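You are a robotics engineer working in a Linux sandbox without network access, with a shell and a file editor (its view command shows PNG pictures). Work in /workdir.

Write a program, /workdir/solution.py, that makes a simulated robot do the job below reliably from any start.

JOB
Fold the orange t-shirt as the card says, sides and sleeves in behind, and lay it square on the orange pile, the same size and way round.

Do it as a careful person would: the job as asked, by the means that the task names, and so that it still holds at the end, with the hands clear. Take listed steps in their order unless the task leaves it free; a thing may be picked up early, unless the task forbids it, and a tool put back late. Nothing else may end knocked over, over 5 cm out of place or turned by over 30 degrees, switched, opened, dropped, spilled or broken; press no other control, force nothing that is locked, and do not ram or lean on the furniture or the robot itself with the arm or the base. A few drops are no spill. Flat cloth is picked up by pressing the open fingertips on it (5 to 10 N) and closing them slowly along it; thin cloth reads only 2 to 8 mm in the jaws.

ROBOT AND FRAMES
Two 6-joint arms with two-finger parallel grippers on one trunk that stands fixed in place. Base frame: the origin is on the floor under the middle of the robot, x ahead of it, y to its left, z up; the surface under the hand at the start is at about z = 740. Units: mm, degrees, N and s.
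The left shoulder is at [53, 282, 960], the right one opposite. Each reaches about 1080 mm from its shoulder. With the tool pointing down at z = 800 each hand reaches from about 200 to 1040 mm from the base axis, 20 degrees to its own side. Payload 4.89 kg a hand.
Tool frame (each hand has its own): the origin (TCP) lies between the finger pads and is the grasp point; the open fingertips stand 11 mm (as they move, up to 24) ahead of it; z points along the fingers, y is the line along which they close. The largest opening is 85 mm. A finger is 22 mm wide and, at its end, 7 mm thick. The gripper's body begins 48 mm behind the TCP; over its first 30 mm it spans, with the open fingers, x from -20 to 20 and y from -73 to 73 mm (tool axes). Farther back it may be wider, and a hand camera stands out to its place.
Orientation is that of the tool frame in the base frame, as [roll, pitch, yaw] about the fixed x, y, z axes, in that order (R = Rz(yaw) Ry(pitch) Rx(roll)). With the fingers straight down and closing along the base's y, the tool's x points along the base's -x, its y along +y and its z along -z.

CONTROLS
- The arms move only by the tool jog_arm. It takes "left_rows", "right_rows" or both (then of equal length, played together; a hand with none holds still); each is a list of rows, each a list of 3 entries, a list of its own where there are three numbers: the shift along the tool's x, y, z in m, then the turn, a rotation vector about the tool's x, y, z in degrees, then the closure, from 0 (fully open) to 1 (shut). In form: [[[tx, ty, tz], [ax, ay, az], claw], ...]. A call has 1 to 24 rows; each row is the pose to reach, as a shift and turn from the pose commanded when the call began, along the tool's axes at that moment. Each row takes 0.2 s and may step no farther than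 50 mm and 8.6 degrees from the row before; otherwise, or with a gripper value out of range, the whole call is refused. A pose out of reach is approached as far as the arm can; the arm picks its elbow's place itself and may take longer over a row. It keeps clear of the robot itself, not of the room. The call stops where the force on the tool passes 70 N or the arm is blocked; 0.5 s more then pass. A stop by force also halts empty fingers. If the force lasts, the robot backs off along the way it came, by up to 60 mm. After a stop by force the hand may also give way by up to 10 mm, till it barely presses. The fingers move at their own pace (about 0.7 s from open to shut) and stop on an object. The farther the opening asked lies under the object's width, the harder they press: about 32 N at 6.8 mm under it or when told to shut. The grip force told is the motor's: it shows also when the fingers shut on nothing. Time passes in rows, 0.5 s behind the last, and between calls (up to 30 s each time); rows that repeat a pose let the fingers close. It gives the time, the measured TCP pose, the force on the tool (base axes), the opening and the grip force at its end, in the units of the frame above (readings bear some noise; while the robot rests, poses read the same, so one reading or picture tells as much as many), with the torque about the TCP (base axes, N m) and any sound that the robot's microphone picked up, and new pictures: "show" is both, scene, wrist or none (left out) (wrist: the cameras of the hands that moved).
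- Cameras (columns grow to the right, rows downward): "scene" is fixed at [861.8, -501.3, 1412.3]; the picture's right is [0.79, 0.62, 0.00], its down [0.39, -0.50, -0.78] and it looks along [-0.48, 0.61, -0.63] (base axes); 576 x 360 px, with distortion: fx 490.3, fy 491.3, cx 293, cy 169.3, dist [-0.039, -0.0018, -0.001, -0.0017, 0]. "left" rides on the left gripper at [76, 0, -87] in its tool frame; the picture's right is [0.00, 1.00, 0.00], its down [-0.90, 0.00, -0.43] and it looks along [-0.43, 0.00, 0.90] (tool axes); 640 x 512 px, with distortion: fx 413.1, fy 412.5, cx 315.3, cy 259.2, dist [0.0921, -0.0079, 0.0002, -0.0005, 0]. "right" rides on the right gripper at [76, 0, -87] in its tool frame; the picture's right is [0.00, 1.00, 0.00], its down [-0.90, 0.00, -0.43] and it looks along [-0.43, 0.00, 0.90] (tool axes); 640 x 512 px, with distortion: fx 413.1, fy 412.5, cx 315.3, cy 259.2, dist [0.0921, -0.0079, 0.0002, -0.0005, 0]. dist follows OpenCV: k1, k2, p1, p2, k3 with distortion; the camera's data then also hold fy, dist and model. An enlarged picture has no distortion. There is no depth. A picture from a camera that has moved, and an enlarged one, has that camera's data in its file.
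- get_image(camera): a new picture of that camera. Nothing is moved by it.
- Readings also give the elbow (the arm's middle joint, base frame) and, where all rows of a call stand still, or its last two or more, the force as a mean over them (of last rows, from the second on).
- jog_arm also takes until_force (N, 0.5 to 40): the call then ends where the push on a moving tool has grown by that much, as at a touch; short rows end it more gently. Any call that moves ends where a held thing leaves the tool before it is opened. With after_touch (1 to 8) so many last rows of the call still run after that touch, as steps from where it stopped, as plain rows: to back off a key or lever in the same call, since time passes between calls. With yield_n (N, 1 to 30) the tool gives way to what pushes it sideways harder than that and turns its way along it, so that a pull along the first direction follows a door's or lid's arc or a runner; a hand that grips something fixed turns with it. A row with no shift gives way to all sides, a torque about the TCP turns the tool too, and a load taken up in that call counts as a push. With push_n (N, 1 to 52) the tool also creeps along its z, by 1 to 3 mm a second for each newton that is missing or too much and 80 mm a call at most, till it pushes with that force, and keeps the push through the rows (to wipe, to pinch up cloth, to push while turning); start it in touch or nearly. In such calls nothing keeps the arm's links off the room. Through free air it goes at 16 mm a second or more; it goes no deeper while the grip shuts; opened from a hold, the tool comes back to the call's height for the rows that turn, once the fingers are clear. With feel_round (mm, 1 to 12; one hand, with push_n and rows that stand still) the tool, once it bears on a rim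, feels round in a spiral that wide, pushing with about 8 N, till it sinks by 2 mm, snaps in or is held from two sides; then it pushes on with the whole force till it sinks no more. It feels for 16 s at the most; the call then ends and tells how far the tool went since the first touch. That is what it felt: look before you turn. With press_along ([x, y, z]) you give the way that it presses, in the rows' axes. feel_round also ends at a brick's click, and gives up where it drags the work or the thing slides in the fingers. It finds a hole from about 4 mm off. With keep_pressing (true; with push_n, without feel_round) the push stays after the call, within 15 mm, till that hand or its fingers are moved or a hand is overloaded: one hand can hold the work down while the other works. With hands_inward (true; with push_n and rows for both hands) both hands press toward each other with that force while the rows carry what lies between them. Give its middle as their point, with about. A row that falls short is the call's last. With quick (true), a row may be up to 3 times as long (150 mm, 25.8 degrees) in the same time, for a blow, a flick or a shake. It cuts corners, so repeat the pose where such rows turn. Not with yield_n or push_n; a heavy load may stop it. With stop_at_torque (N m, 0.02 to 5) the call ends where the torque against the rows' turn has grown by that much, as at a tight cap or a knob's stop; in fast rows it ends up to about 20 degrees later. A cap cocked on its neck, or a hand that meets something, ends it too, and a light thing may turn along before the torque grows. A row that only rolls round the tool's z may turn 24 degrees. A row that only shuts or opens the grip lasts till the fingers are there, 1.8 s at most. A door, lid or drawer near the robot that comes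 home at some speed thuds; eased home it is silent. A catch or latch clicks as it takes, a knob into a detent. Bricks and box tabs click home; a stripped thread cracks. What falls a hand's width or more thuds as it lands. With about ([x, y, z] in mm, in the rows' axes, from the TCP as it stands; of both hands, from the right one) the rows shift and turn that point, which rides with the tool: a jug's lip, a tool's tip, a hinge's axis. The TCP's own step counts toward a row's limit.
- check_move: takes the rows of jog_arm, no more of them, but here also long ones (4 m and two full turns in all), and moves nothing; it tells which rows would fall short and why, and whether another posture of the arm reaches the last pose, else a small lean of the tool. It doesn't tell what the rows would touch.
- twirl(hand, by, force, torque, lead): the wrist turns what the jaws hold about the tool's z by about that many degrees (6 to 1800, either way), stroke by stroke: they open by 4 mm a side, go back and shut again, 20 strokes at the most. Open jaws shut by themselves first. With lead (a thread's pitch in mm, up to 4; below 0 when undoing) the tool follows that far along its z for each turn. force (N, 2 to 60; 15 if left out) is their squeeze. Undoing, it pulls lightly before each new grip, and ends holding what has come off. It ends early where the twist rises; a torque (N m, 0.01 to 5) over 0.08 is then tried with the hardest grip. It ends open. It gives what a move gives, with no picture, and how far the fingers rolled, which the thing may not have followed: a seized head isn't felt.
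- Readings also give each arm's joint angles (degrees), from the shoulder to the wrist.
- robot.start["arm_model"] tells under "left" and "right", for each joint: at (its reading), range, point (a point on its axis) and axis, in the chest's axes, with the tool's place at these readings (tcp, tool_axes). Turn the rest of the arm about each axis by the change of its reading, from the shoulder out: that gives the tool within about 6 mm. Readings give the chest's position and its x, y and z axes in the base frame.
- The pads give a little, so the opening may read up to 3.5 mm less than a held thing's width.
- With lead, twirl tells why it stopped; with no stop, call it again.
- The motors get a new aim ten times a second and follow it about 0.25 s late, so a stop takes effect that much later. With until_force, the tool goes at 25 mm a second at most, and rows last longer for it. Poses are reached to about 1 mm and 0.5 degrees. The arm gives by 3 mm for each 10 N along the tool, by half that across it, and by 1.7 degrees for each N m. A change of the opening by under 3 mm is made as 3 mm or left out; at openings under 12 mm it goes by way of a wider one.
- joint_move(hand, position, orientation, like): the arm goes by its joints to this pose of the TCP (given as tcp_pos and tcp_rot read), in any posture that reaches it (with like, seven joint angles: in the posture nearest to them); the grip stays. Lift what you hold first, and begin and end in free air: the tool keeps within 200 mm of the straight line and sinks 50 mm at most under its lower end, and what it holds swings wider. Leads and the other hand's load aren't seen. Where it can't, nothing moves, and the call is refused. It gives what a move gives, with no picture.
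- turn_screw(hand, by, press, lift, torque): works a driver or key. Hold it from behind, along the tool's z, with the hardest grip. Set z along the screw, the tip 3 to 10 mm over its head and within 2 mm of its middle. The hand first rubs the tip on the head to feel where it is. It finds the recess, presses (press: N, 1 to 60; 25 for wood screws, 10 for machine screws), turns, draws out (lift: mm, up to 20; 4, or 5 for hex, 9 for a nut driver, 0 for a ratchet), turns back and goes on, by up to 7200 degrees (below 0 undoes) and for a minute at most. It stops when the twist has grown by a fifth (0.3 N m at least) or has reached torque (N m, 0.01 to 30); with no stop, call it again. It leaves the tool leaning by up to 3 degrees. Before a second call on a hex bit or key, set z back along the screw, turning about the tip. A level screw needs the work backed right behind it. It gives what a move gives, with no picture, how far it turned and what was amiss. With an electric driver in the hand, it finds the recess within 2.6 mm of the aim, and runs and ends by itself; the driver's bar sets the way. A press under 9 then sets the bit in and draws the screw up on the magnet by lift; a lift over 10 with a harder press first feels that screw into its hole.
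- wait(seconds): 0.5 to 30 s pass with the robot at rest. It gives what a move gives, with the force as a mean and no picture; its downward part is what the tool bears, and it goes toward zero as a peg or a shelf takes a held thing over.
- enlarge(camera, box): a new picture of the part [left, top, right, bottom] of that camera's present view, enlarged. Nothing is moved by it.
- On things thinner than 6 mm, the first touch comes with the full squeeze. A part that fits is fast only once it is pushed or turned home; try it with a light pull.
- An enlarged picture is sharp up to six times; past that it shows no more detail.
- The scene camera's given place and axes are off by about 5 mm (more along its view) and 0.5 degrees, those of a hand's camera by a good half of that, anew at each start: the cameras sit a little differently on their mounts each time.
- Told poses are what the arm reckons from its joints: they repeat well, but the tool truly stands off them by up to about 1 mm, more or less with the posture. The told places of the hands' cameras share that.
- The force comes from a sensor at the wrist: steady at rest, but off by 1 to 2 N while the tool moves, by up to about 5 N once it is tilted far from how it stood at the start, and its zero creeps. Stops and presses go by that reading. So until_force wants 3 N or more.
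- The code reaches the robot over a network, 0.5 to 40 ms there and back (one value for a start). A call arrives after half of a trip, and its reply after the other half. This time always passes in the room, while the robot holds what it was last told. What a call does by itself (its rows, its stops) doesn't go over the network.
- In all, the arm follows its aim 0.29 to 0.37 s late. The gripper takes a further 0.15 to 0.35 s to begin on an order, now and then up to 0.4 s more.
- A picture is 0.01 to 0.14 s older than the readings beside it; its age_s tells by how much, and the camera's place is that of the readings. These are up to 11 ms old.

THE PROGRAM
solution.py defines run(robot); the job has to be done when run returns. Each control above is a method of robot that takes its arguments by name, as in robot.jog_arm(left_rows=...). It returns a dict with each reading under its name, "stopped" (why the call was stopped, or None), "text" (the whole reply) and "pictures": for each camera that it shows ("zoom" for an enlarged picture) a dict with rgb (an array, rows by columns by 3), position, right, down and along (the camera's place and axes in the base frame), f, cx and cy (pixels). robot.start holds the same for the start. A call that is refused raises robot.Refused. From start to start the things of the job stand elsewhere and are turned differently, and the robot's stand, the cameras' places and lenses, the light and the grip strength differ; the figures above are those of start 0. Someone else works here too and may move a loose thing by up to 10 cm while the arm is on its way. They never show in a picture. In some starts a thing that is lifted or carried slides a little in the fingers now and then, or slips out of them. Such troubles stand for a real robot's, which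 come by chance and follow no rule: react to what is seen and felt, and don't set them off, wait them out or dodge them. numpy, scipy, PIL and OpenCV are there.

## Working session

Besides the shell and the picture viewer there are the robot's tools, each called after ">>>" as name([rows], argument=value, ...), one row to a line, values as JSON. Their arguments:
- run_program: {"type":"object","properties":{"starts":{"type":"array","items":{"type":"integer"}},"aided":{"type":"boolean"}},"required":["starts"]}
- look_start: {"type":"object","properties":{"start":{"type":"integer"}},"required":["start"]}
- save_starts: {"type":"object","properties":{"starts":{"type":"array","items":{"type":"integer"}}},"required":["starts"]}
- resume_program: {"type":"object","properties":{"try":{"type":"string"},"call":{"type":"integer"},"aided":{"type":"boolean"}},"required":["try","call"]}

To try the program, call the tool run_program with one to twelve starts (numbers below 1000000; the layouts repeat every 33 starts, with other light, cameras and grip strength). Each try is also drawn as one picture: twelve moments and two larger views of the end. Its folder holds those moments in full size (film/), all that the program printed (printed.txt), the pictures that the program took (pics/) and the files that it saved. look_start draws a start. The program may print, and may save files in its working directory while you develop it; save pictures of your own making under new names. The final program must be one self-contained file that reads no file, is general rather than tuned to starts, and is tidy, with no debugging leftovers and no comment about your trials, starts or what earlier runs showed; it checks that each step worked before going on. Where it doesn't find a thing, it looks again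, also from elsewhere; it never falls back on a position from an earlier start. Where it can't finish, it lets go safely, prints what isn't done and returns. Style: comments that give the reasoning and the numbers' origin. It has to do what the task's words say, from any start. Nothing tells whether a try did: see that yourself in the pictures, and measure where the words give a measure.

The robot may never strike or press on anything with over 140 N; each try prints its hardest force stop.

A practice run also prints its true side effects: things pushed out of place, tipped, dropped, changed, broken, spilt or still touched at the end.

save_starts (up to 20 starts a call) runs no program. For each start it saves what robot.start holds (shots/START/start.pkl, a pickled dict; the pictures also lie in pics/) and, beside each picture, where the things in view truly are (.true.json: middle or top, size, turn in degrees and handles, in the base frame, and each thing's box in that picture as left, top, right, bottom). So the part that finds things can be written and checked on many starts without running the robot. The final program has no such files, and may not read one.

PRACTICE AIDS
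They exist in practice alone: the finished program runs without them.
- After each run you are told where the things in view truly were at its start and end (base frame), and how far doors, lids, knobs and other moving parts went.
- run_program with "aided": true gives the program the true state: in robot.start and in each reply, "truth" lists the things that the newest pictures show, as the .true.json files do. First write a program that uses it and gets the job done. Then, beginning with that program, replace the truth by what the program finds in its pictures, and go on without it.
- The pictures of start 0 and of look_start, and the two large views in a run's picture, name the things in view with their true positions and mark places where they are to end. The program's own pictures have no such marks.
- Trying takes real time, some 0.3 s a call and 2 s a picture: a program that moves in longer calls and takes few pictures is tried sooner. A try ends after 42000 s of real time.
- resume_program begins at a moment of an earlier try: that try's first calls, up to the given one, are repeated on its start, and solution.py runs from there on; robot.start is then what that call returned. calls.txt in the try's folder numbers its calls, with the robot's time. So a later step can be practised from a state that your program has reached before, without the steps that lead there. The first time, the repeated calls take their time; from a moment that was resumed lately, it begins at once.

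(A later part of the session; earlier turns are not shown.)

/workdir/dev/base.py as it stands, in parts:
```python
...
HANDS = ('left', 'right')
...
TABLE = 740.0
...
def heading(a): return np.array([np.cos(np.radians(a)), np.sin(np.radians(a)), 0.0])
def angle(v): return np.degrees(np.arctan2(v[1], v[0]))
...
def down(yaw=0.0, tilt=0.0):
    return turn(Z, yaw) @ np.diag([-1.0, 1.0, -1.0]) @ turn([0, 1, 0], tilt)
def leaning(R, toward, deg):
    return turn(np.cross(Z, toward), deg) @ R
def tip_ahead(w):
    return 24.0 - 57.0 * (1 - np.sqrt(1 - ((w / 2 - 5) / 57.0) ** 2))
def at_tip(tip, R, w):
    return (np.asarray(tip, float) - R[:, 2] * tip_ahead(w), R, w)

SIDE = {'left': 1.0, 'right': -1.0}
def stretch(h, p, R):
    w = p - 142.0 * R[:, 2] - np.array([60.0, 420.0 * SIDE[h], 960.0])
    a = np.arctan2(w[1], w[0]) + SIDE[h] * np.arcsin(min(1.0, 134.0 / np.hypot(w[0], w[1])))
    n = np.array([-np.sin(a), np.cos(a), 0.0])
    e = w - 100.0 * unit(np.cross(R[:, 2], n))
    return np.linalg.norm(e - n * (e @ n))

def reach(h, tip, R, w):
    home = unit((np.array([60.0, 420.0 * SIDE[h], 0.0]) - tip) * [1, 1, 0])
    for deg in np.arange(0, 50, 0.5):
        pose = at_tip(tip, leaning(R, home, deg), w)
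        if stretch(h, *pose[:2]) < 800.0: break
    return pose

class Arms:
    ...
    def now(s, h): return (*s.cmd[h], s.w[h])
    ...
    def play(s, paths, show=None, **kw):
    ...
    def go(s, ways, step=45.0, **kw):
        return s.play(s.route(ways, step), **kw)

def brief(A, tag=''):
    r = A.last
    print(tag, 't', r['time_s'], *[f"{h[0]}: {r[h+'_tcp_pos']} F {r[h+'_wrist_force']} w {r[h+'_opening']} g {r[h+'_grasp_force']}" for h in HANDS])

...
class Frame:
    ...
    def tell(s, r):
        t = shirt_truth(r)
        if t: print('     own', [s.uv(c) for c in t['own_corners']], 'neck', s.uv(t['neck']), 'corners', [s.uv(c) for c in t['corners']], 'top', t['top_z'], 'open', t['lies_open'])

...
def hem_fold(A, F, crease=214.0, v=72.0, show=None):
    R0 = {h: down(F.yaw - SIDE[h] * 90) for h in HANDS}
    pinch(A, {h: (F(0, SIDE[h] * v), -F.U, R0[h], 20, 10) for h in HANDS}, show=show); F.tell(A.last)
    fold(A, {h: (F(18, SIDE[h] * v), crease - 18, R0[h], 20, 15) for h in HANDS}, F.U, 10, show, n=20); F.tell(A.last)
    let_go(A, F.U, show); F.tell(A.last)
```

```bash
cd /workdir; sed -i 's/p - 142.0 \* R/p - 242.0 * R/; s/for deg in np.arange(0, 50, 0.5)/for deg in np.arange(0, 70, 0.5)/; s/< 800.0: break/< 806.0: break/' dev/base.py
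cat >> dev/base.py <<'E'


def crease_R(yaw_out, e, lam, sig):
    """yaw_out: heading of the side the tool leans to by lam; e: +-1 side along the crease where the camera is (left of out = +1)"""
    out = heading(yaw_out); E = heading(yaw_out + 90 * e)
    R = down(angle(E) + 180)
    return leaning(leaning(R, E, sig), out, lam)

def pinch2(A, grips, w0=50, force=7, show=None):
    """grips: hand -> (edge point, out, R, bite)"""
    P = {}
    for h, (e, out, R, bite) in grips.items():
        y = R[:, 1] * np.sign(R[:, 1] @ out); P[h] = []
        for w in list(np.linspace(w0, 10, 8)) + [0, 0, 0]:
            g = max(w, 6)
            low = abs(y[2]) * (7 + g / 2) + 11 * abs(R[2, 0])
            mid = e - out * bite + (y @ out) * out * g / 2 + Z * (3.5 + low)
            P[h].append(at_tip(mid, R, g)[:2] + (w,))
    A.go({h: [(P[h][0][0] + z * Z, *P[h][0][1:]) for z in (70, 14, 0)] for h in P}, step=[45, 30, 14], show=show); brief(A, 'hover')
    A.play({h: [P[h][0]] * 3 + P[h] for h in P}, push_n=force, show=show); brief(A, 'shut')

def tip_of(A, h):
    p, R, w = A.now(h); return p + tip_ahead(max(w, 3)) * R[:, 2]

def look_at(A, h, c, yaw, H=400, tilt=15):
    R = down(yaw, tilt); o = 'right' if h == 'left' else 'left'
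    A.go({h: [(np.array([c[0], c[1], TABLE + H]) - heading(yaw) * 30 - R @ np.array([76, 0, -87.]), R, 85)],
          o: [(np.array([520, 380 * SIDE[o], 1000.]), down(), 85)]})
    return A.robot.get_image(camera=h)
E
cat dev/base.py > solution.py; cat >> solution.py <<'E'

def run(robot):
    A = Arms(robot)
    F = Frame([430.5, 61], angle([426.5, -79]))
    hem_fold(A, F, show='wrist')
    A.go({h: [(F(300, SIDE[h] * 120, 150), down(F.yaw - SIDE[h] * 45), 85)] for h in HANDS})
    F.tell(look_at(A, 'left', F(320, 0), F.yaw, 380))
E
```

```text
(no output)
```

>>> resume_program(try="runs/011_start0", call=12, aided=true)

```text
start 0: the program ran to its end; ended at 52 s after 7 calls; force stops 0; side effects: none; picture: runs/013_start0/film.png
truly, at the start (base frame, mm): orange t-shirt middle [658.0, 19.0, 742.0], its own corners (two of the hem, then the upper outer ends) [[400.0, -103.0, 742.0], [461.0, 225.0, 742.0], [817.0, 246.0, 743.0], [725.0, -250.0, 743.0]], the middle of its top edge [857.0, -18.0, 742.0], 100% lying open; folded orange t-shirt middle [675.0, -403.0, 792.0], turned -92.0 degrees; folded orange t-shirt middle [681.0, -399.0, 771.0], turned -91.0 degrees; folded orange t-shirt middle [675.0, -407.0, 750.0], turned -94.0 degrees
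truly, at the end (base frame, mm): orange t-shirt middle [749.0, 1.0, 752.0], its own corners (two of the hem, then the upper outer ends) [[854.0, -62.0, 746.0], [860.0, 12.0, 745.0], [759.0, -45.0, 752.0], [782.0, 41.0, 749.0]], the middle of its top edge [856.0, -16.0, 742.0], 28% lying open; folded orange t-shirt middle [675.0, -403.0, 792.0], turned -92.0 degrees; folded orange t-shirt middle [681.0, -399.0, 771.0], turned -91.0 degrees; folded orange t-shirt middle [675.0, -407.0, 750.0], turned -94.0 degrees
hover t 36.6 l: [443.6, 132.8, 770.9] F [-0.2, -0.3, 0.5] w 31.9 g 0.0 r: [416.9, -9.9, 771.1] F [-0.4, -0.2, 1.1] w 31.5 g 0.0
shut t 39.8 l: [458.5, 128.5, 766.9] F [-1.3, 0.4, 6.9] w 3.1 g 31.6 r: [433.0, -12.0, 768.2] F [-0.5, 1.0, 6.9] w 5.7 g 3.4
     own [[20, -42, 25], [12, 30, 19], [337, -42, 14], [338, 47, 15]] neck [429, 1, 2] corners [[423, 92, 9], [22, 94, 1], [18, -97, 12], [422, -90, 6]] top 770.0 open 0.54
over t 44.6 l: [850.8, 57.4, 782.0] F [0.5, -0.1, -0.1] w 3.1 g 31.9 r: [826.2, -86.1, 780.6] F [-0.7, 0.3, 1.0] w 3.6 g 31.4
     own [[423, -46, 35], [423, 30, 25], [343, -44, 12], [349, 44, 9]] neck [432, 2, 2] corners [[426, 93, 4], [237, 91, 12], [234, -96, 16], [426, -89, 2]] top 777.0 open 0.28
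free t 46.8 l: [882.2, 52.3, 852.2] F [-0.7, -0.3, -0.1] w 19.9 g 0.1 r: [859.7, -93.2, 850.9] F [0.0, -1.0, -1.1] w 19.5 g 0.0
     own [[439, -44, 6], [431, 30, 5], [342, -44, 12], [349, 44, 9]] neck [432, 2, 2] corners [[426, 93, 5], [236, 90, 11], [233, -95, 16], [439, -87, 19]] top 776.0 open 0.28
   !! left hand out of reach, approached as far as the arm can: row 8 (row 8: joint 3 at its end (1 is at the shoulder); short by 18.0 mm and 5.0 degrees)
     own [[439, -44, 6], [431, 30, 5], [342, -44, 12], [349, 44, 9]] neck [432, 2, 2] corners [[426, 93, 5], [236, 90, 11], [233, -95, 16], [439, -87, 19]] top 776.0 open 0.28
```

```bash
cd /workdir; cat runs/013_start0/calls.txt; python3 dev/vis.py last left,right 3
```

```text
1 3.9 s jog_arm
2 7.1 s jog_arm
3 10.9 s jog_arm
4 13.8 s jog_arm
5 17.2 s jog_arm
6 17.2 s get_image
7 20.3 s jog_arm
8 23.5 s jog_arm
9 27.3 s jog_arm
10 29.3 s jog_arm
11 32.9 s jog_arm
12 32.9 s get_image
13 36.6 s jog_arm
14 39.8 s jog_arm
15 44.6 s jog_arm
16 46.8 s jog_arm
17 48.9 s jog_arm
18 52.0 s jog_arm
19 52.0 s get_image
/workdir/runs/013_start0 8
```

View /workdir/dev/v.png

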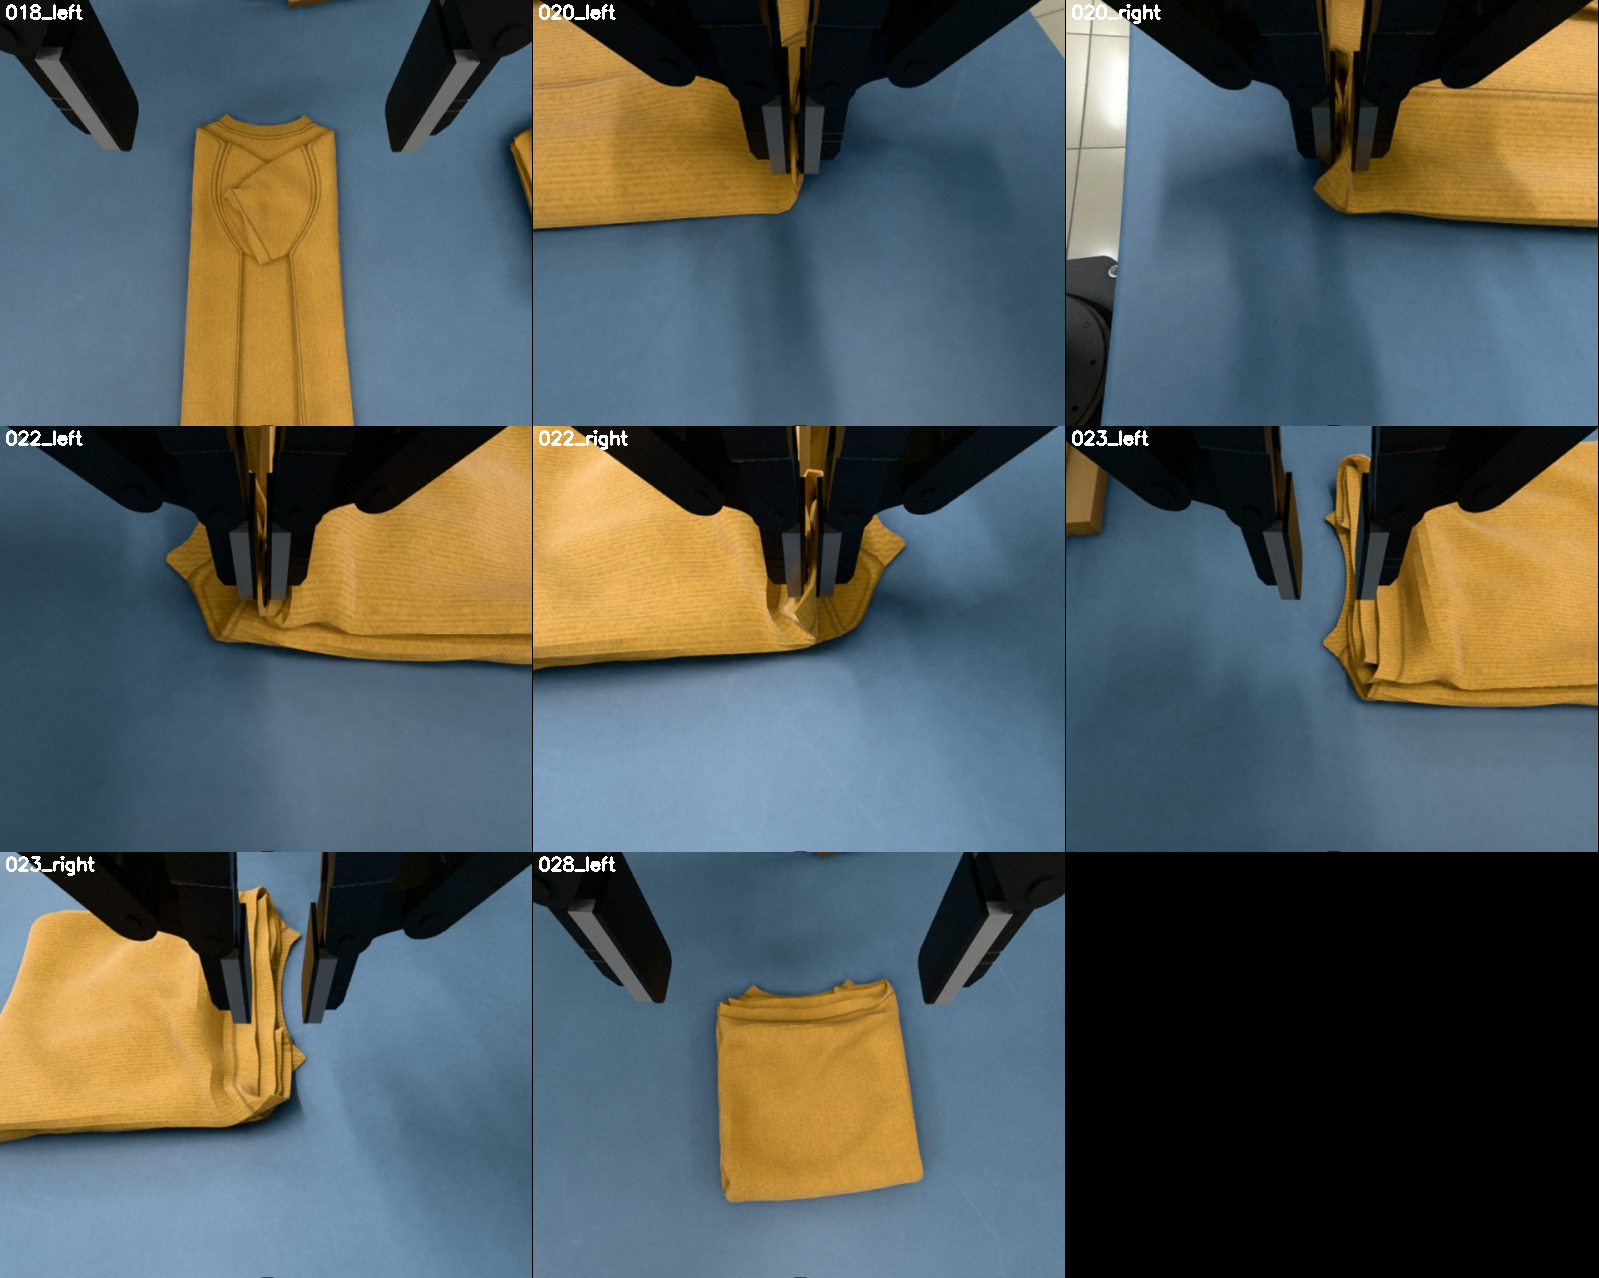

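```bash
cd /workdir; cat >> dev/base.py <<'E'

def release(A, outs, w=34, back=40, show=None):
    ways = {}
    for h, out in outs.items():
        p, R, _ = A.now(h); tip = p + 24 * R[:, 2]
        ways[h] = [reach(h, tip + a * out + z * Z, R, w) for a, z in ((1, 0), (2, 1), (3, 2), (4, 3), (back, 6), (back + 8, 80))]
    A.go(ways, step=[9, 9, 9, 9, 14, 35], show=show); brief(A, 'free')

def swing(A, P, s, pull, half=70.0, show=None):
    """P: packet frame (origin crease middle, U toward the collar). s=+1 ccw"""
    E = {'left': -1, 'right': 1}
    pinch2(A, {h: (P(0, SIDE[h] * half), -P.U, crease_R(P.yaw + 180, E[h], 20, 5), 28) for h in HANDS}, show=show); F0.tell(A.last)
    pivot = P(160, 0); paths = {h: [] for h in HANDS}; yaw = P.yaw
    n1 = int(np.ceil(pull / 30)); n2 = 16
    for k in range(n1 + n2):
        if k < n1: pivot = pivot - heading(yaw) * pull / n1
        else: yaw += s * 90 / n2; pivot = pivot - heading(yaw) * 45 / n2
        Q = Frame(pivot - heading(yaw) * 160, yaw)
        for h in HANDS:
            paths[h].append(reach(h, Q(25, SIDE[h] * half, 14), crease_R(yaw + 180, E[h], 25, 5), 0))
    A.play(paths, show=show); brief(A, 'swung'); Q.tell(A.last)
    release(A, {h: -Q.U for h in HANDS}, show=show); Q.tell(A.last)
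    return Q

def crease_pose(h, tip, yaw_out, e, lam, sig, w=0):
    best = None
    for ds in np.arange(0, 45, 1.0):
        for dl in np.arange(0, 46, 1.0):
            if lam - dl < -60: break
            pose = at_tip(tip, crease_R(yaw_out, e, lam - dl, sig + ds), w)
            if stretch(h, *pose[:2]) < 808:
                c = 3 * ds ** 2 + dl ** 2
                if best is None or c < best[0]: best = (c, pose)
                break
        if best and 3 * ds ** 2 > best[0]: break
    return best[1] if best else pose

def carry(A, Q, Pf, s, half=70.0, show=None, sig={'left': 15, 'right': 5}, lay=None):
    E = {'left': 1, 'right': -1}; yo = Q.yaw + 180
    A.go({h: [(Q(-40, -SIDE[h] * 110, 160), crease_R(yo, E[h], 10, sig[h]), 50)] for h in HANDS})
    pinch2(A, {h: (Q(0, -SIDE[h] * half), -Q.U, crease_R(yo, E[h], 20, sig[h]), 28) for h in HANDS}, show=show); Q.tell(A.last)
    ways = {h: [at_tip(Q(u, -SIDE[h] * half, z), crease_R(yo, E[h], l, sig[h]), 0) for u, z, l in ((28, 40, 20), (60, 130, 10), (120, 200, 0), (150, 290, 0))] for h in HANDS}
    A.go(ways, step=35, show='both' if show else None); brief(A, 'up'); Q.tell(A.last)
    c0 = Q(150, 0, 290); c1 = Pf(lay[0][0], 0, 290); d = (Pf.yaw - yo + 180) % 360 - 180; n = 20
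    paths = {h: [] for h in HANDS}
    for k in range(1, n + 1):
        t = k / n; y = yo + d * min(1, 1.4 * t); c = c0 + (c1 - c0) * t
        for h in HANDS: paths[h].append(crease_pose(h, c + heading(y + 90) * SIDE[h] * half, y, E[h], 0, sig[h]))
    A.go(paths, show='both' if show else None); brief(A, 'there'); Pf.tell(A.last)
    P = lambda L: {h: [crease_pose(h, Pf(u, SIDE[h] * half, 62 + z), Pf.yaw, E[h], l, sig[h]) for u, z, l in L] for h in HANDS}
    A.go(P(lay[:4]), step=20, show=show); brief(A, 'half'); Pf.tell(A.last)
    A.go(P(lay[4:]), step=20, show=show); brief(A, 'laid'); Pf.tell(A.last)
    release(A, {h: -Pf.U for h in HANDS}, back=50, show=show); Pf.tell(A.last)

F0 = Frame([430.5, 61], angle([426.5, -79]))
E
cat dev/base.py > solution.py; cat >> solution.py <<'E'

def run(robot):
    A = Arms(robot); F = F0
    P = Frame(F(234, -2), F.yaw)
    Q = swing(A, P, -1, 150, show='wrist')
    A.go({h: [(Q(-60, SIDE[h] * 120, 200), crease_R(Q.yaw + 180, -SIDE[h], 10, 5), 50)] for h in HANDS})
    A.go({'left': [(np.array([560, 380, 1000.]), down(-90), 85)], 'right': [(np.array([560, -50, 1000.]), down(0), 85)]})
    Q.tell(look_at(A, 'right', Q(110, 0), 0, 380))
    Pf = Frame([675, -403], -2.0)
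    carry(A, Q, Pf, -1, show='wrist', lay=[(135, 205, 0), (100, 185, -5), (60, 160, -15), (20, 125, -25), (-20, 85, -35), (-60, 45, -42), (-88, 18, -45)])
    A.go({'left': [(np.array([520, 0, 1000.]), down(-45), 85)]})
    Pf.tell(look_at(A, 'right', Pf(0, 0), Pf.yaw, 400))
E
```

```text
(no output)
```

>>> resume_program(try="runs/013_start0", call=17, aided=true)

```text
start 0: the program crashed; ended at 66 s after 11 calls; force stops 0; side effects: none; picture: runs/014_start0/film.png
truly, at the start (base frame, mm): orange t-shirt middle [658.0, 19.0, 742.0], its own corners (two of the hem, then the upper outer ends) [[400.0, -103.0, 742.0], [461.0, 225.0, 742.0], [817.0, 246.0, 743.0], [725.0, -250.0, 743.0]], the middle of its top edge [857.0, -18.0, 742.0], 100% lying open; folded orange t-shirt middle [675.0, -403.0, 792.0], turned -92.0 degrees; folded orange t-shirt middle [681.0, -399.0, 771.0], turned -91.0 degrees; folded orange t-shirt middle [675.0, -407.0, 750.0], turned -94.0 degrees
truly, at the end (base frame, mm): orange t-shirt middle [621.0, 97.0, 751.0], its own corners (two of the hem, then the upper outer ends) [[614.0, -23.0, 746.0], [683.0, 10.0, 745.0], [586.0, 65.0, 752.0], [672.0, 89.0, 753.0]], the middle of its top edge [658.0, -6.0, 742.0], 27% lying open
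3], [-4, 0, 23], [82, -158, 25], [257, -58, 18]] top 774.0 open 0.27
   !! left hand out of reach, approached as far as the arm can: row 1 (row 1: the arm would meet the other arm; short by 4.0 mm and 4.0 degrees)
   !! right hand out of reach, approached as far as the arm can: row 1 (row 1: the arm would meet the other arm; short by 7.0 mm and 4.0 degrees)
   STOP stopped in row 1 (left hand): the arm was blocked (arm near the other arm); the commanded pose is now the measured one
   !! left hand out of reach, approached as far as the arm can: row 1 (row 1: the arm would meet the other arm; short by 3.0 mm and 4.0 degrees)
   !! right hand out of reach, approached as far as the arm can: row 1 (row 1: the arm would meet the other arm; short by 5.0 mm and 4.0 degrees)
   STOP stopped in row 1 (left hand): the arm was blocked (arm near the other arm); the commanded pose is now the measured one
hover t 66.4 l: [708.5, 251.2, 888.2] F [-0.5, -0.4, 1.1] w 50.0 g 0.0 r: [552.4, 202.4, 898.5] F [-0.5, 0.1, 1.9] w 50.4 g 0.3
Traceback (most recent call last):
  File "solution.py", line 267, in run
    carry(A, Q, Pf, -1, show='wrist', lay=[(135, 205, 0), (100, 185, -5), (60, 160, -15), (20, 125, -25), (-20, 85, -35), (-60, 45, -42), (-88, 18, -45)])
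    ~~~~~^^^^^^^^^^^^^^^^^^^^^^^^^^^^^^^^^^^^^^^^^^^^^^^^^^^^^^^^^^^^^^^^^^^^^^^^^^^^^^^^^^^^^^^^^^^^^^^^^^^^^^^^^^^^^^^^^^^^^^^^^^^^^^^^^^^^^^^^^^^^^^^^^
  File "solution.py", line 243, in carry
    pinch2(A, {h: (Q(0, -SIDE[h] * half), -Q.U, crease_R(yo, E[h], 20, sig[h]), 28) for h in HANDS}, show=show); Q.tell(A.last)
    ~~~~~~^^^^^^^^^^^^^^^^^^^^^^^^^^^^^^^^^^^^^^^^^^^^^^^^^^^^^^^^^^^^^^^^^^^^^^^^^^^^^^^^^^^^^^^^^^^^^^^^^^^^^
  File "solution.py", line 193, in pinch2
    A.play({h: [P[h][0]] * 3 + P[h] for h in P}, push_n=force, show=show); brief(A, 'shut')
    ~~~~~~^^^^^^^^^^^^^^^^^^^^^^^^^^^^^^^^^^^^^^^^^^^^^^^^^^^^^^^^^^^^^^^
  File "solution.py", line 59, in play
    s.last = s.robot.jog_arm(**args, **kw)
             ~~~~~~~~~~~~~~~^^^^^^^^^^^^^^
Refused: row 1 steps farther than a row can; nothing moved
```

```bash
cd /workdir; cat runs/014_start0/printed.txt | head -24; cat runs/014_start0/calls.txt | tail -12; python3 dev/vis.py last left,right 4
```

```text
hover t 51.6 l: [670.9, 87.4, 774.5] F [0.1, 0.3, 0.7] w 50.0 g 0.1 r: [644.5, -53.7, 773.9] F [-0.1, 0.7, 2.3] w 50.0 g 0.1
shut t 55.0 l: [690.3, 83.9, 771.1] F [-2.7, 0.0, 5.7] w 8.8 g 23.8 r: [664.7, -57.4, 770.8] F [-1.7, 2.6, 7.0] w 8.4 g 31.8
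     own [[435, -47, 6], [429, 31, 5], [341, -45, 12], [348, 45, 11]] neck [433, 1, 2] corners [[426, 92, 6], [256, 95, 2], [251, -95, 26], [434, -89, 17]] top 775.0 open 0.25
   !! right hand out of reach, approached as far as the arm can: row 16 (row 16: the arm would meet the other arm; short by 12.0 mm and 4.0 degrees)
swung t 58.9 l: [673.6, 195.1, 774.7] F [-3.5, -2.3, 2.0] w 8.0 g 21.5 r: [530.5, 142.2, 775.8] F [1.9, 0.4, 2.5] w 7.6 g 29.5
     own [[237, -21, 6], [192, 41, 5], [155, -65, 12], [116, 15, 13]] neck [212, 19, 2] corners [[159, 94, 3], [5, 16, 27], [99, -150, 32], [256, -57, 19]] top 776.0 open 0.25
free t 61.5 l: [682.9, 242.5, 853.6] F [-0.1, -0.6, 1.4] w 34.0 g 0.0 r: [539.4, 188.2, 853.4] F [-0.3, 0.6, 1.3] w 34.4 g 0.1
     own [[237, -21, 6], [192, 41, 5], [156, -65, 12], [117, 16, 13]] neck [212, 19, 2] corners [[159, 94, 3], [-4, 0, 23], [82, -158, 25], [257, -58, 18]] top 774.0 open 0.27
   !! left hand out of reach, approached as far as the arm can: row 2 (row 2: joint 6 at its end (1 is at the shoulder); short by 15.0 mm and 4.0 degrees)
   !! left hand out of reach, approached as far as the arm can: row 1 (row 1: the arm would meet the other arm; short by 4.0 mm and 1.0 degrees)
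   !! left hand out of reach, approached as far as the arm can: row 1 (row 1: the arm would meet the other arm; short by 12.0 mm and 8.0 degrees)
   !! right hand out of reach, approached as far as the arm can: row 1 (row 1: the arm would meet the other arm; short by 9.0 mm and 1.0 degrees)
     own [[237, -21, 6], [192, 41, 5], [156, -65, 12], [117, 16, 13]] neck [212, 19, 2] corners [[159, 94, 3], [-4, 0, 23], [82, -158, 25], [257, -58, 18]] top 774.0 open 0.27
   !! left hand out of reach, approached as far as the arm can: row 1 (row 1: the arm would meet the other arm; short by 4.0 mm and 4.0 degrees)
   !! right hand out of reach, approached as far as the arm can: row 1 (row 1: the arm would meet the other arm; short by 7.0 mm and 4.0 degrees)
   STOP stopped in row 1 (left hand): the arm was blocked (arm near the other arm); the commanded pose is now the measured one
   !! left hand out of reach, approached as far as the arm can: row 1 (row 1: the arm would meet the other arm; short by 3.0 mm and 4.0 degrees)
   !! right hand out of reach, approached as far as the arm can: row 1 (row 1: the arm would meet the other arm; short by 5.0 mm and 4.0 degrees)
   STOP stopped in row 1 (left hand): the arm was blocked (arm near the other arm); the commanded pose is now the measured one
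hover t 66.4 l: [708.5, 251.2, 888.2] F [-0.5, -0.4, 1.1] w 50.0 g 0.0 r: [552.4, 202.4, 898.5] F [-0.5, 0.1, 1.9] w 50.4 g 0.3
Traceback (most recent call last):
16 46.8 s jog_arm
17 48.9 s jog_arm
18 51.6 s jog_arm
19 55.0 s jog_arm
20 58.9 s jog_arm
21 61.5 s jog_arm
22 62.7 s jog_arm
23 64.2 s jog_arm
24 65.0 s jog_arm
25 65.0 s get_image
26 65.7 s jog_arm
27 66.4 s jog_arm
/workdir/runs/014_start0 11
```

View /workdir/dev/v.png

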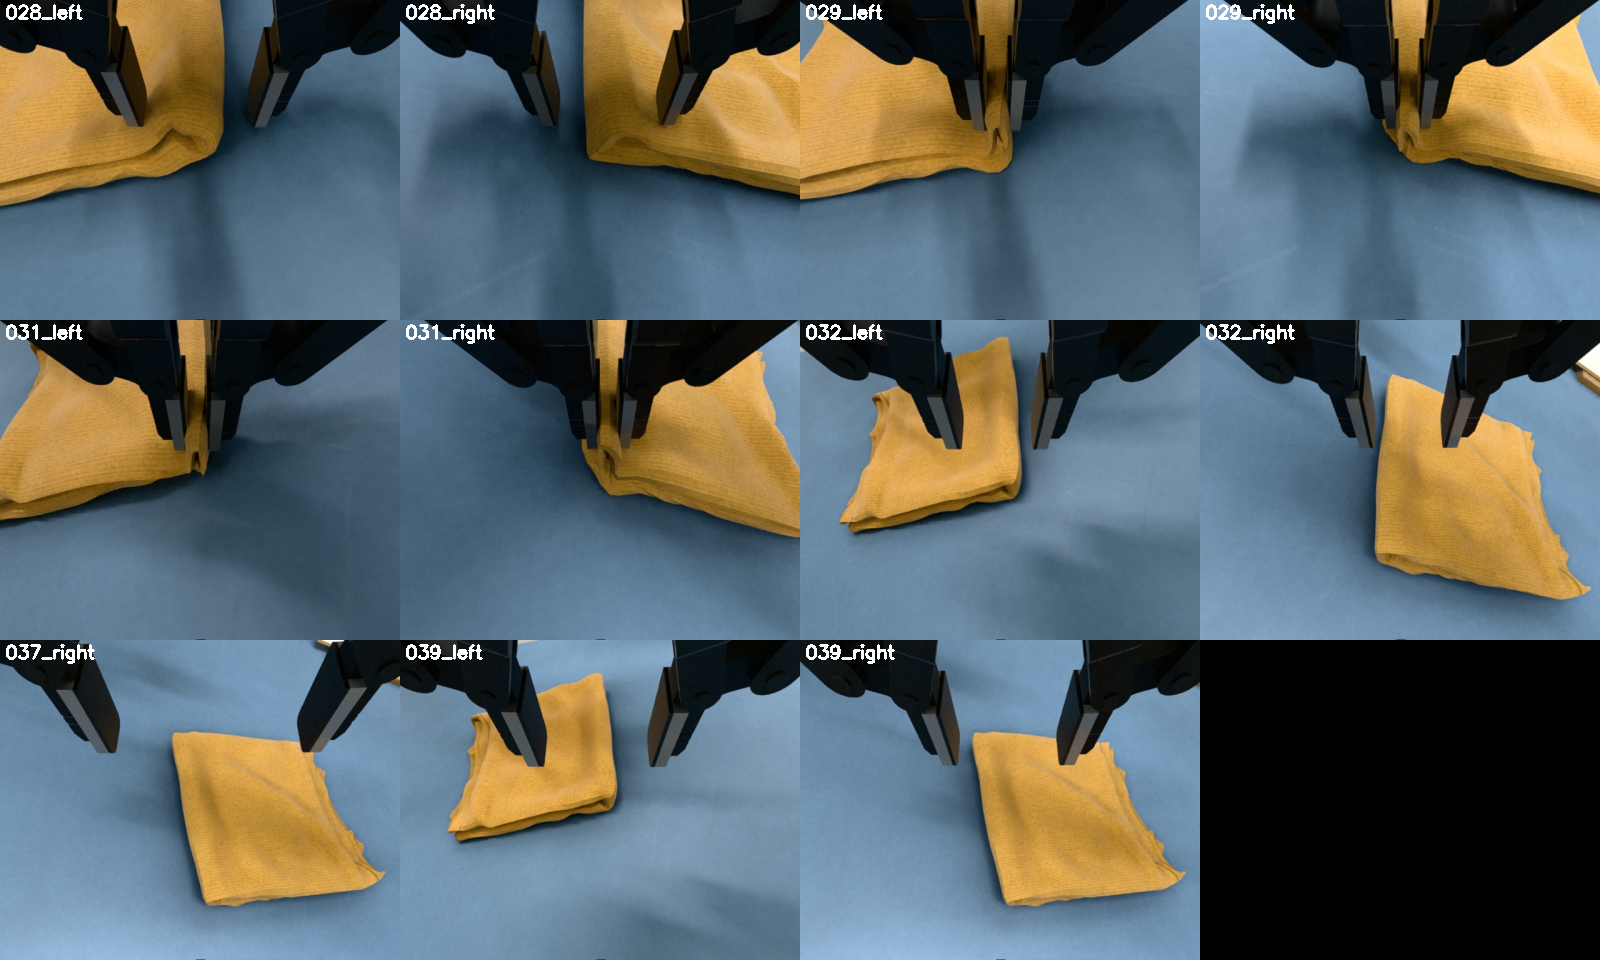

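View /workdir/runs/014_start0/film.png

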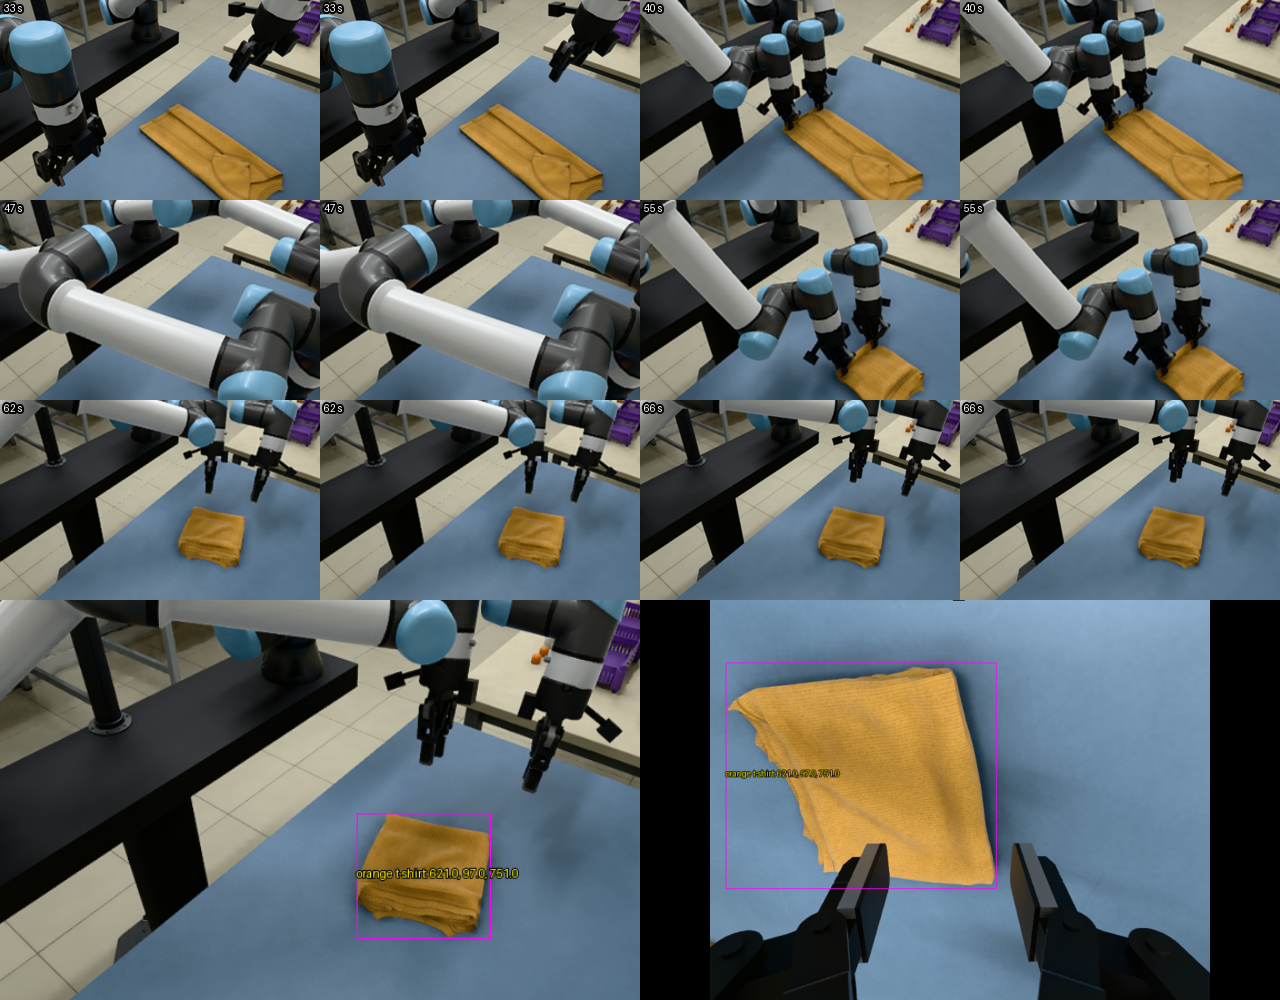

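```bash
cd /workdir; cat >> dev/base.py <<'E'

def spin(A, P, h, total, pull, show=None, v=0.0, n2=28, creep=60):
    """one hand turns the packet on the table by total degrees"""
    e = 1 if total < 0 else -1
    pinch2(A, {h: (P(0, v), -P.U, crease_R(P.yaw + 180, e, 20, 0), 28)}, show=show); F0.tell(A.last)
    pivot = P(160, 0); path = []; yaw = P.yaw
    n1 = int(np.ceil(pull / 30))
    for k in range(n1 + n2):
        if k < n1: pivot = pivot - heading(yaw) * pull / n1
        else: yaw += total / n2; pivot = pivot - heading(yaw) * creep / n2
        Q = Frame(pivot - heading(yaw) * 160, yaw)
        path.append(reach(h, Q(25, v, 10), crease_R(yaw + 180, e, 20, 0), 0))
    A.play({h: path}, show=show); brief(A, 'spun'); Q.tell(A.last)
    release(A, {h: -Q.U}, show=show); Q.tell(A.last)
    return Q
E
cat dev/base.py > solution.py; cat >> solution.py <<'E'

def run(robot):
    A = Arms(robot); F = F0
    P = Frame(F(234, -2), F.yaw)
    A.go({'right': [(np.array([520, -330, 1000.]), down(), 85)], 'left': [(F(250, 100, 200), down(0), 50), (F(210, 20, 160), down(F.yaw + 90), 50)]})
    Q = spin(A, P, 'left', -170, 240, show='wrist')
    Q.tell(look_at(A, 'left', Q(110, 0), 0, 380))
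E
```

```text
(no output)
```

>>> resume_program(try="runs/013_start0", call=17, aided=true)

```text
start 0: the program ran to its end; ended at 73 s after 8 calls; force stops 0; side effects: none; picture: runs/015_start0/film.png
truly, at the start (base frame, mm): orange t-shirt middle [658.0, 19.0, 742.0], its own corners (two of the hem, then the upper outer ends) [[400.0, -103.0, 742.0], [461.0, 225.0, 742.0], [817.0, 246.0, 743.0], [725.0, -250.0, 743.0]], the middle of its top edge [857.0, -18.0, 742.0], 100% lying open; folded orange t-shirt middle [675.0, -403.0, 792.0], turned -92.0 degrees; folded orange t-shirt middle [681.0, -399.0, 771.0], turned -91.0 degrees; folded orange t-shirt middle [675.0, -407.0, 750.0], turned -94.0 degrees
truly, at the end (base frame, mm): orange t-shirt middle [655.0, 74.0, 752.0], its own corners (two of the hem, then the upper outer ends) [[542.0, 119.0, 746.0], [549.0, 44.0, 745.0], [635.0, 118.0, 752.0], [628.0, 30.0, 753.0]], the middle of its top edge [543.0, 74.0, 742.0], 27% lying open; folded orange t-shirt middle [675.0, -403.0, 792.0], turned -92.0 degrees; folded orange t-shirt middle [681.0, -399.0, 771.0], turned -91.0 degrees; folded orange t-shirt middle [675.0, -407.0, 750.0], turned -94.0 degrees
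hover t 55.2 l: [657.8, 16.7, 773.7] F [-1.3, -0.7, 0.7] w 50.0 g 0.1 r: [519.8, -329.9, 1000.0] F [-0.2, 0.3, 0.4] w 84.8 g 0.1
shut t 58.6 l: [678.6, 12.7, 768.4] F [-2.6, -0.4, 6.3] w 5.7 g 24.6 r: [519.7, -329.8, 1000.1] F [-0.1, 0.4, 0.4] w 84.8 g 0.0
     own [[439, -44, 6], [431, 30, 5], [342, -44, 12], [349, 44, 10]] neck [432, 2, 2] corners [[426, 93, 6], [234, 82, 13], [231, -83, 16], [437, -86, 20]] top 777.0 open 0.26
spun t 67.1 l: [730.4, 69.8, 772.4] F [0.5, 0.1, 0.7] w 4.4 g 20.5 r: [519.8, -329.8, 1000.0] F [0.0, 0.3, 0.2] w 84.8 g 0.1
     own [[207, -48, 6], [199, 26, 5], [113, -48, 12], [121, 40, 11]] neck [205, -3, 2] corners [[8, 84, 7], [0, -85, 17], [205, -90, 19], [195, 89, 4]] top 777.0 open 0.27
free t 69.8 l: [777.6, 69.5, 852.2] F [0.0, -0.1, 0.7] w 34.4 g 0.0 r: [519.9, -329.6, 1000.0] F [0.3, 0.4, 0.3] w 84.8 g 0.0
     own [[206, -48, 6], [198, 27, 5], [113, -48, 12], [119, 40, 13]] neck [205, -3, 2] corners [[-3, 76, 14], [0, -90, 12], [205, -86, 23], [195, 89, 5]] top 777.0 open 0.27
     own [[206, -48, 6], [198, 27, 5], [113, -48, 12], [119, 40, 13]] neck [205, -3, 2] corners [[-3, 76, 14], [0, -90, 12], [205, -86, 23], [195, 89, 5]] top 777.0 open 0.27
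```

```bash
cd /workdir; cat runs/015_start0/printed.txt | head -24; cat runs/015_start0/calls.txt | tail -12; python3 dev/vis.py last left,right 3
```

```text
hover t 55.2 l: [657.8, 16.7, 773.7] F [-1.3, -0.7, 0.7] w 50.0 g 0.1 r: [519.8, -329.9, 1000.0] F [-0.2, 0.3, 0.4] w 84.8 g 0.1
shut t 58.6 l: [678.6, 12.7, 768.4] F [-2.6, -0.4, 6.3] w 5.7 g 24.6 r: [519.7, -329.8, 1000.1] F [-0.1, 0.4, 0.4] w 84.8 g 0.0
     own [[439, -44, 6], [431, 30, 5], [342, -44, 12], [349, 44, 10]] neck [432, 2, 2] corners [[426, 93, 6], [234, 82, 13], [231, -83, 16], [437, -86, 20]] top 777.0 open 0.26
spun t 67.1 l: [730.4, 69.8, 772.4] F [0.5, 0.1, 0.7] w 4.4 g 20.5 r: [519.8, -329.8, 1000.0] F [0.0, 0.3, 0.2] w 84.8 g 0.1
     own [[207, -48, 6], [199, 26, 5], [113, -48, 12], [121, 40, 11]] neck [205, -3, 2] corners [[8, 84, 7], [0, -85, 17], [205, -90, 19], [195, 89, 4]] top 777.0 open 0.27
free t 69.8 l: [777.6, 69.5, 852.2] F [0.0, -0.1, 0.7] w 34.4 g 0.0 r: [519.9, -329.6, 1000.0] F [0.3, 0.4, 0.3] w 84.8 g 0.0
     own [[206, -48, 6], [198, 27, 5], [113, -48, 12], [119, 40, 13]] neck [205, -3, 2] corners [[-3, 76, 14], [0, -90, 12], [205, -86, 23], [195, 89, 5]] top 777.0 open 0.27
     own [[206, -48, 6], [198, 27, 5], [113, -48, 12], [119, 40, 13]] neck [205, -3, 2] corners [[-3, 76, 14], [0, -90, 12], [205, -86, 23], [195, 89, 5]] top 777.0 open 0.27
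14 39.8 s jog_arm
15 44.6 s jog_arm
16 46.8 s jog_arm
17 48.9 s jog_arm
18 53.4 s jog_arm
19 55.2 s jog_arm
20 58.6 s jog_arm
21 64.1 s jog_arm
22 67.1 s jog_arm
23 69.8 s jog_arm
24 72.8 s jog_arm
25 72.8 s get_image
/workdir/runs/015_start0 5
```

View /workdir/dev/v.png

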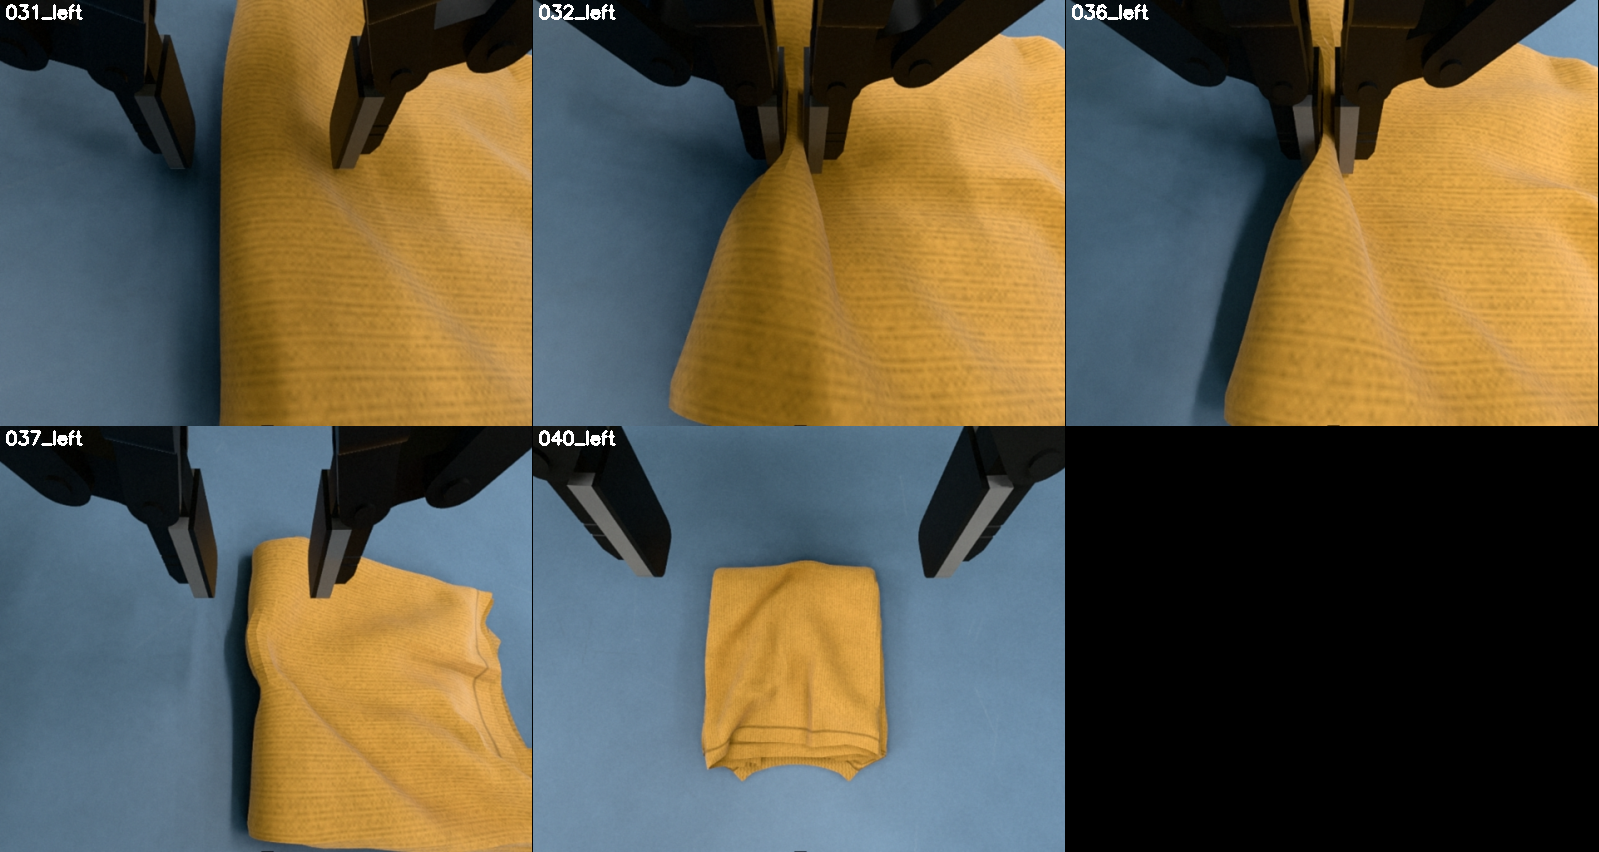

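```bash
cd /workdir; cat dev/base.py > solution.py; cat >> solution.py <<'E'

def run(robot):
    A = Arms(robot); F = F0
    Q = Frame([748, 75], -180.5)
    Pf = Frame([675, -403], -2.0)
    A.go({'left': [(np.array([700, 200, 950.]), down(-90), 50)], 'right': [(np.array([650, -150, 950.]), down(80), 50)]})
    carry(A, Q, Pf, -1, half=68, show='wrist', lay=[(135, 205, 0), (100, 185, -5), (60, 160, -15), (20, 125, -25), (-20, 85, -35), (-60, 45, -42), (-88, 18, -45)])
    A.go({'left': [(np.array([520, 0, 1000.]), down(-45), 85)]})
    Pf.tell(look_at(A, 'right', Pf(0, 0), Pf.yaw, 400))
    A.go({'left': [(np.array([620, -60, 900.]), down(-90, -35), 85)], 'right': [(np.array([400, -400, 900.]), down(0, -25), 85)]}, show='wrist')
E
```

```text
(no output)
```

>>> resume_program(try="runs/015_start0", call=23, aided=true)

```text
start 0: the program ran to its end; ended at 107 s after 13 calls; force stops 0; side effects: none; picture: runs/016_start0/film.png
truly, at the start (base frame, mm): orange t-shirt middle [658.0, 19.0, 742.0], its own corners (two of the hem, then the upper outer ends) [[400.0, -103.0, 742.0], [461.0, 225.0, 742.0], [817.0, 246.0, 743.0], [725.0, -250.0, 743.0]], the middle of its top edge [857.0, -18.0, 742.0], 100% lying open; folded orange t-shirt middle [675.0, -403.0, 792.0], turned -92.0 degrees; folded orange t-shirt middle [681.0, -399.0, 771.0], turned -91.0 degrees; folded orange t-shirt middle [675.0, -407.0, 750.0], turned -94.0 degrees
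truly, at the end (base frame, mm): orange t-shirt middle [663.0, -405.0, 815.0], its own corners (two of the hem, then the upper outer ends) [[759.0, -360.0, 808.0], [746.0, -461.0, 805.0], [718.0, -376.0, 817.0], [694.0, -431.0, 814.0]], the middle of its top edge [782.0, -406.0, 804.0], 29% lying open; folded orange t-shirt middle [675.0, -403.0, 792.0], turned -92.0 degrees; folded orange t-shirt middle [681.0, -399.0, 771.0], turned -91.0 degrees; folded orange t-shirt middle [675.0, -407.0, 750.0], turned -94.0 degrees
hover t 76.0 l: [750.8, 148.1, 776.2] F [-0.1, -0.4, 1.7] w 50.4 g 0.1 r: [750.5, 4.9, 774.3] F [0.2, 0.1, 0.8] w 50.0 g 0.0
shut t 79.5 l: [730.8, 149.0, 771.1] F [2.4, -0.7, 7.4] w 8.4 g 24.1 r: [729.7, 5.6, 770.1] F [2.4, -0.5, 6.6] w 8.4 g 21.5
     own [[202, -47, 6], [197, 32, 5], [112, -42, 12], [120, 46, 13]] neck [203, 2, 2] corners [[17, 87, 4], [18, -87, 22], [200, -87, 23], [196, 93, 5]] top 776.0 open 0.25
up t 82.2 l: [598.4, 149.6, 1052.6] F [-0.5, -0.5, 0.2] w 7.6 g 21.6 r: [598.3, 6.7, 1052.9] F [-0.3, 0.7, -0.9] w 8.0 g 19.9
     own [[171, -52, 108], [164, 48, 109], [146, -35, 168], [154, 48, 184]] neck [151, 2, 92] corners [[142, 95, 178], [148, -89, 281], [202, -88, 123], [192, 93, 122]] top 1054.0 open 0.08
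there t 87.5 l: [798.0, -327.1, 1048.7] F [-1.5, -1.1, 2.5] w 7.6 g 21.1 r: [807.4, -477.4, 1053.5] F [-0.1, 0.9, 0.6] w 8.0 g 19.7
     own [[145, 41, 112], [130, -49, 109], [149, 34, 170], [133, -40, 186]] neck [167, 3, 98] corners [[170, 83, 151], [130, 92, 295], [101, -95, 122], [156, -98, 105]] top 1057.0 open 0.09
half t 90.5 l: [688.3, -330.1, 947.3] F [-0.6, -0.1, 1.0] w 7.6 g 21.1 r: [682.4, -472.6, 948.9] F [0.7, -0.6, 1.3] w 7.6 g 19.2
     own [[90, 39, 66], [83, -53, 66], [54, 26, 72], [26, -31, 72]] neck [122, -3, 29] corners [[109, 85, 50], [16, 94, 106], [3, -93, 108], [105, -100, 46]] top 950.0 open 0.17
laid t 93.4 l: [573.7, -324.9, 836.2] F [-0.9, -0.4, 3.1] w 7.6 g 20.6 r: [568.1, -468.7, 836.8] F [1.1, 0.4, 3.7] w 7.6 g 18.5
     own [[82, 46, 68], [72, -56, 66], [42, 28, 77], [19, -27, 75]] neck [107, 1, 64] corners [[98, -102, 67], [93, 91, 67], [-96, 90, 85], [-99, -83, 95]] top 841.0 open 0.28
free t 96.9 l: [516.0, -323.5, 915.1] F [-1.9, -1.3, 1.7] w 34.4 g 0.0 r: [510.9, -467.1, 915.4] F [0.4, -0.1, 1.9] w 34.4 g 0.0
     own [[82, 46, 68], [73, -55, 65], [42, 28, 77], [20, -27, 74]] neck [107, 1, 64] corners [[99, -102, 66], [93, 91, 66], [-107, 89, 85], [-106, -83, 85]] top 838.0 open 0.29
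     own [[82, 46, 68], [73, -55, 65], [42, 28, 77], [20, -27, 74]] neck [107, 1, 64] corners [[99, -102, 66], [93, 91, 66], [-107, 89, 85], [-106, -83, 85]] top 838.0 open 0.29
```

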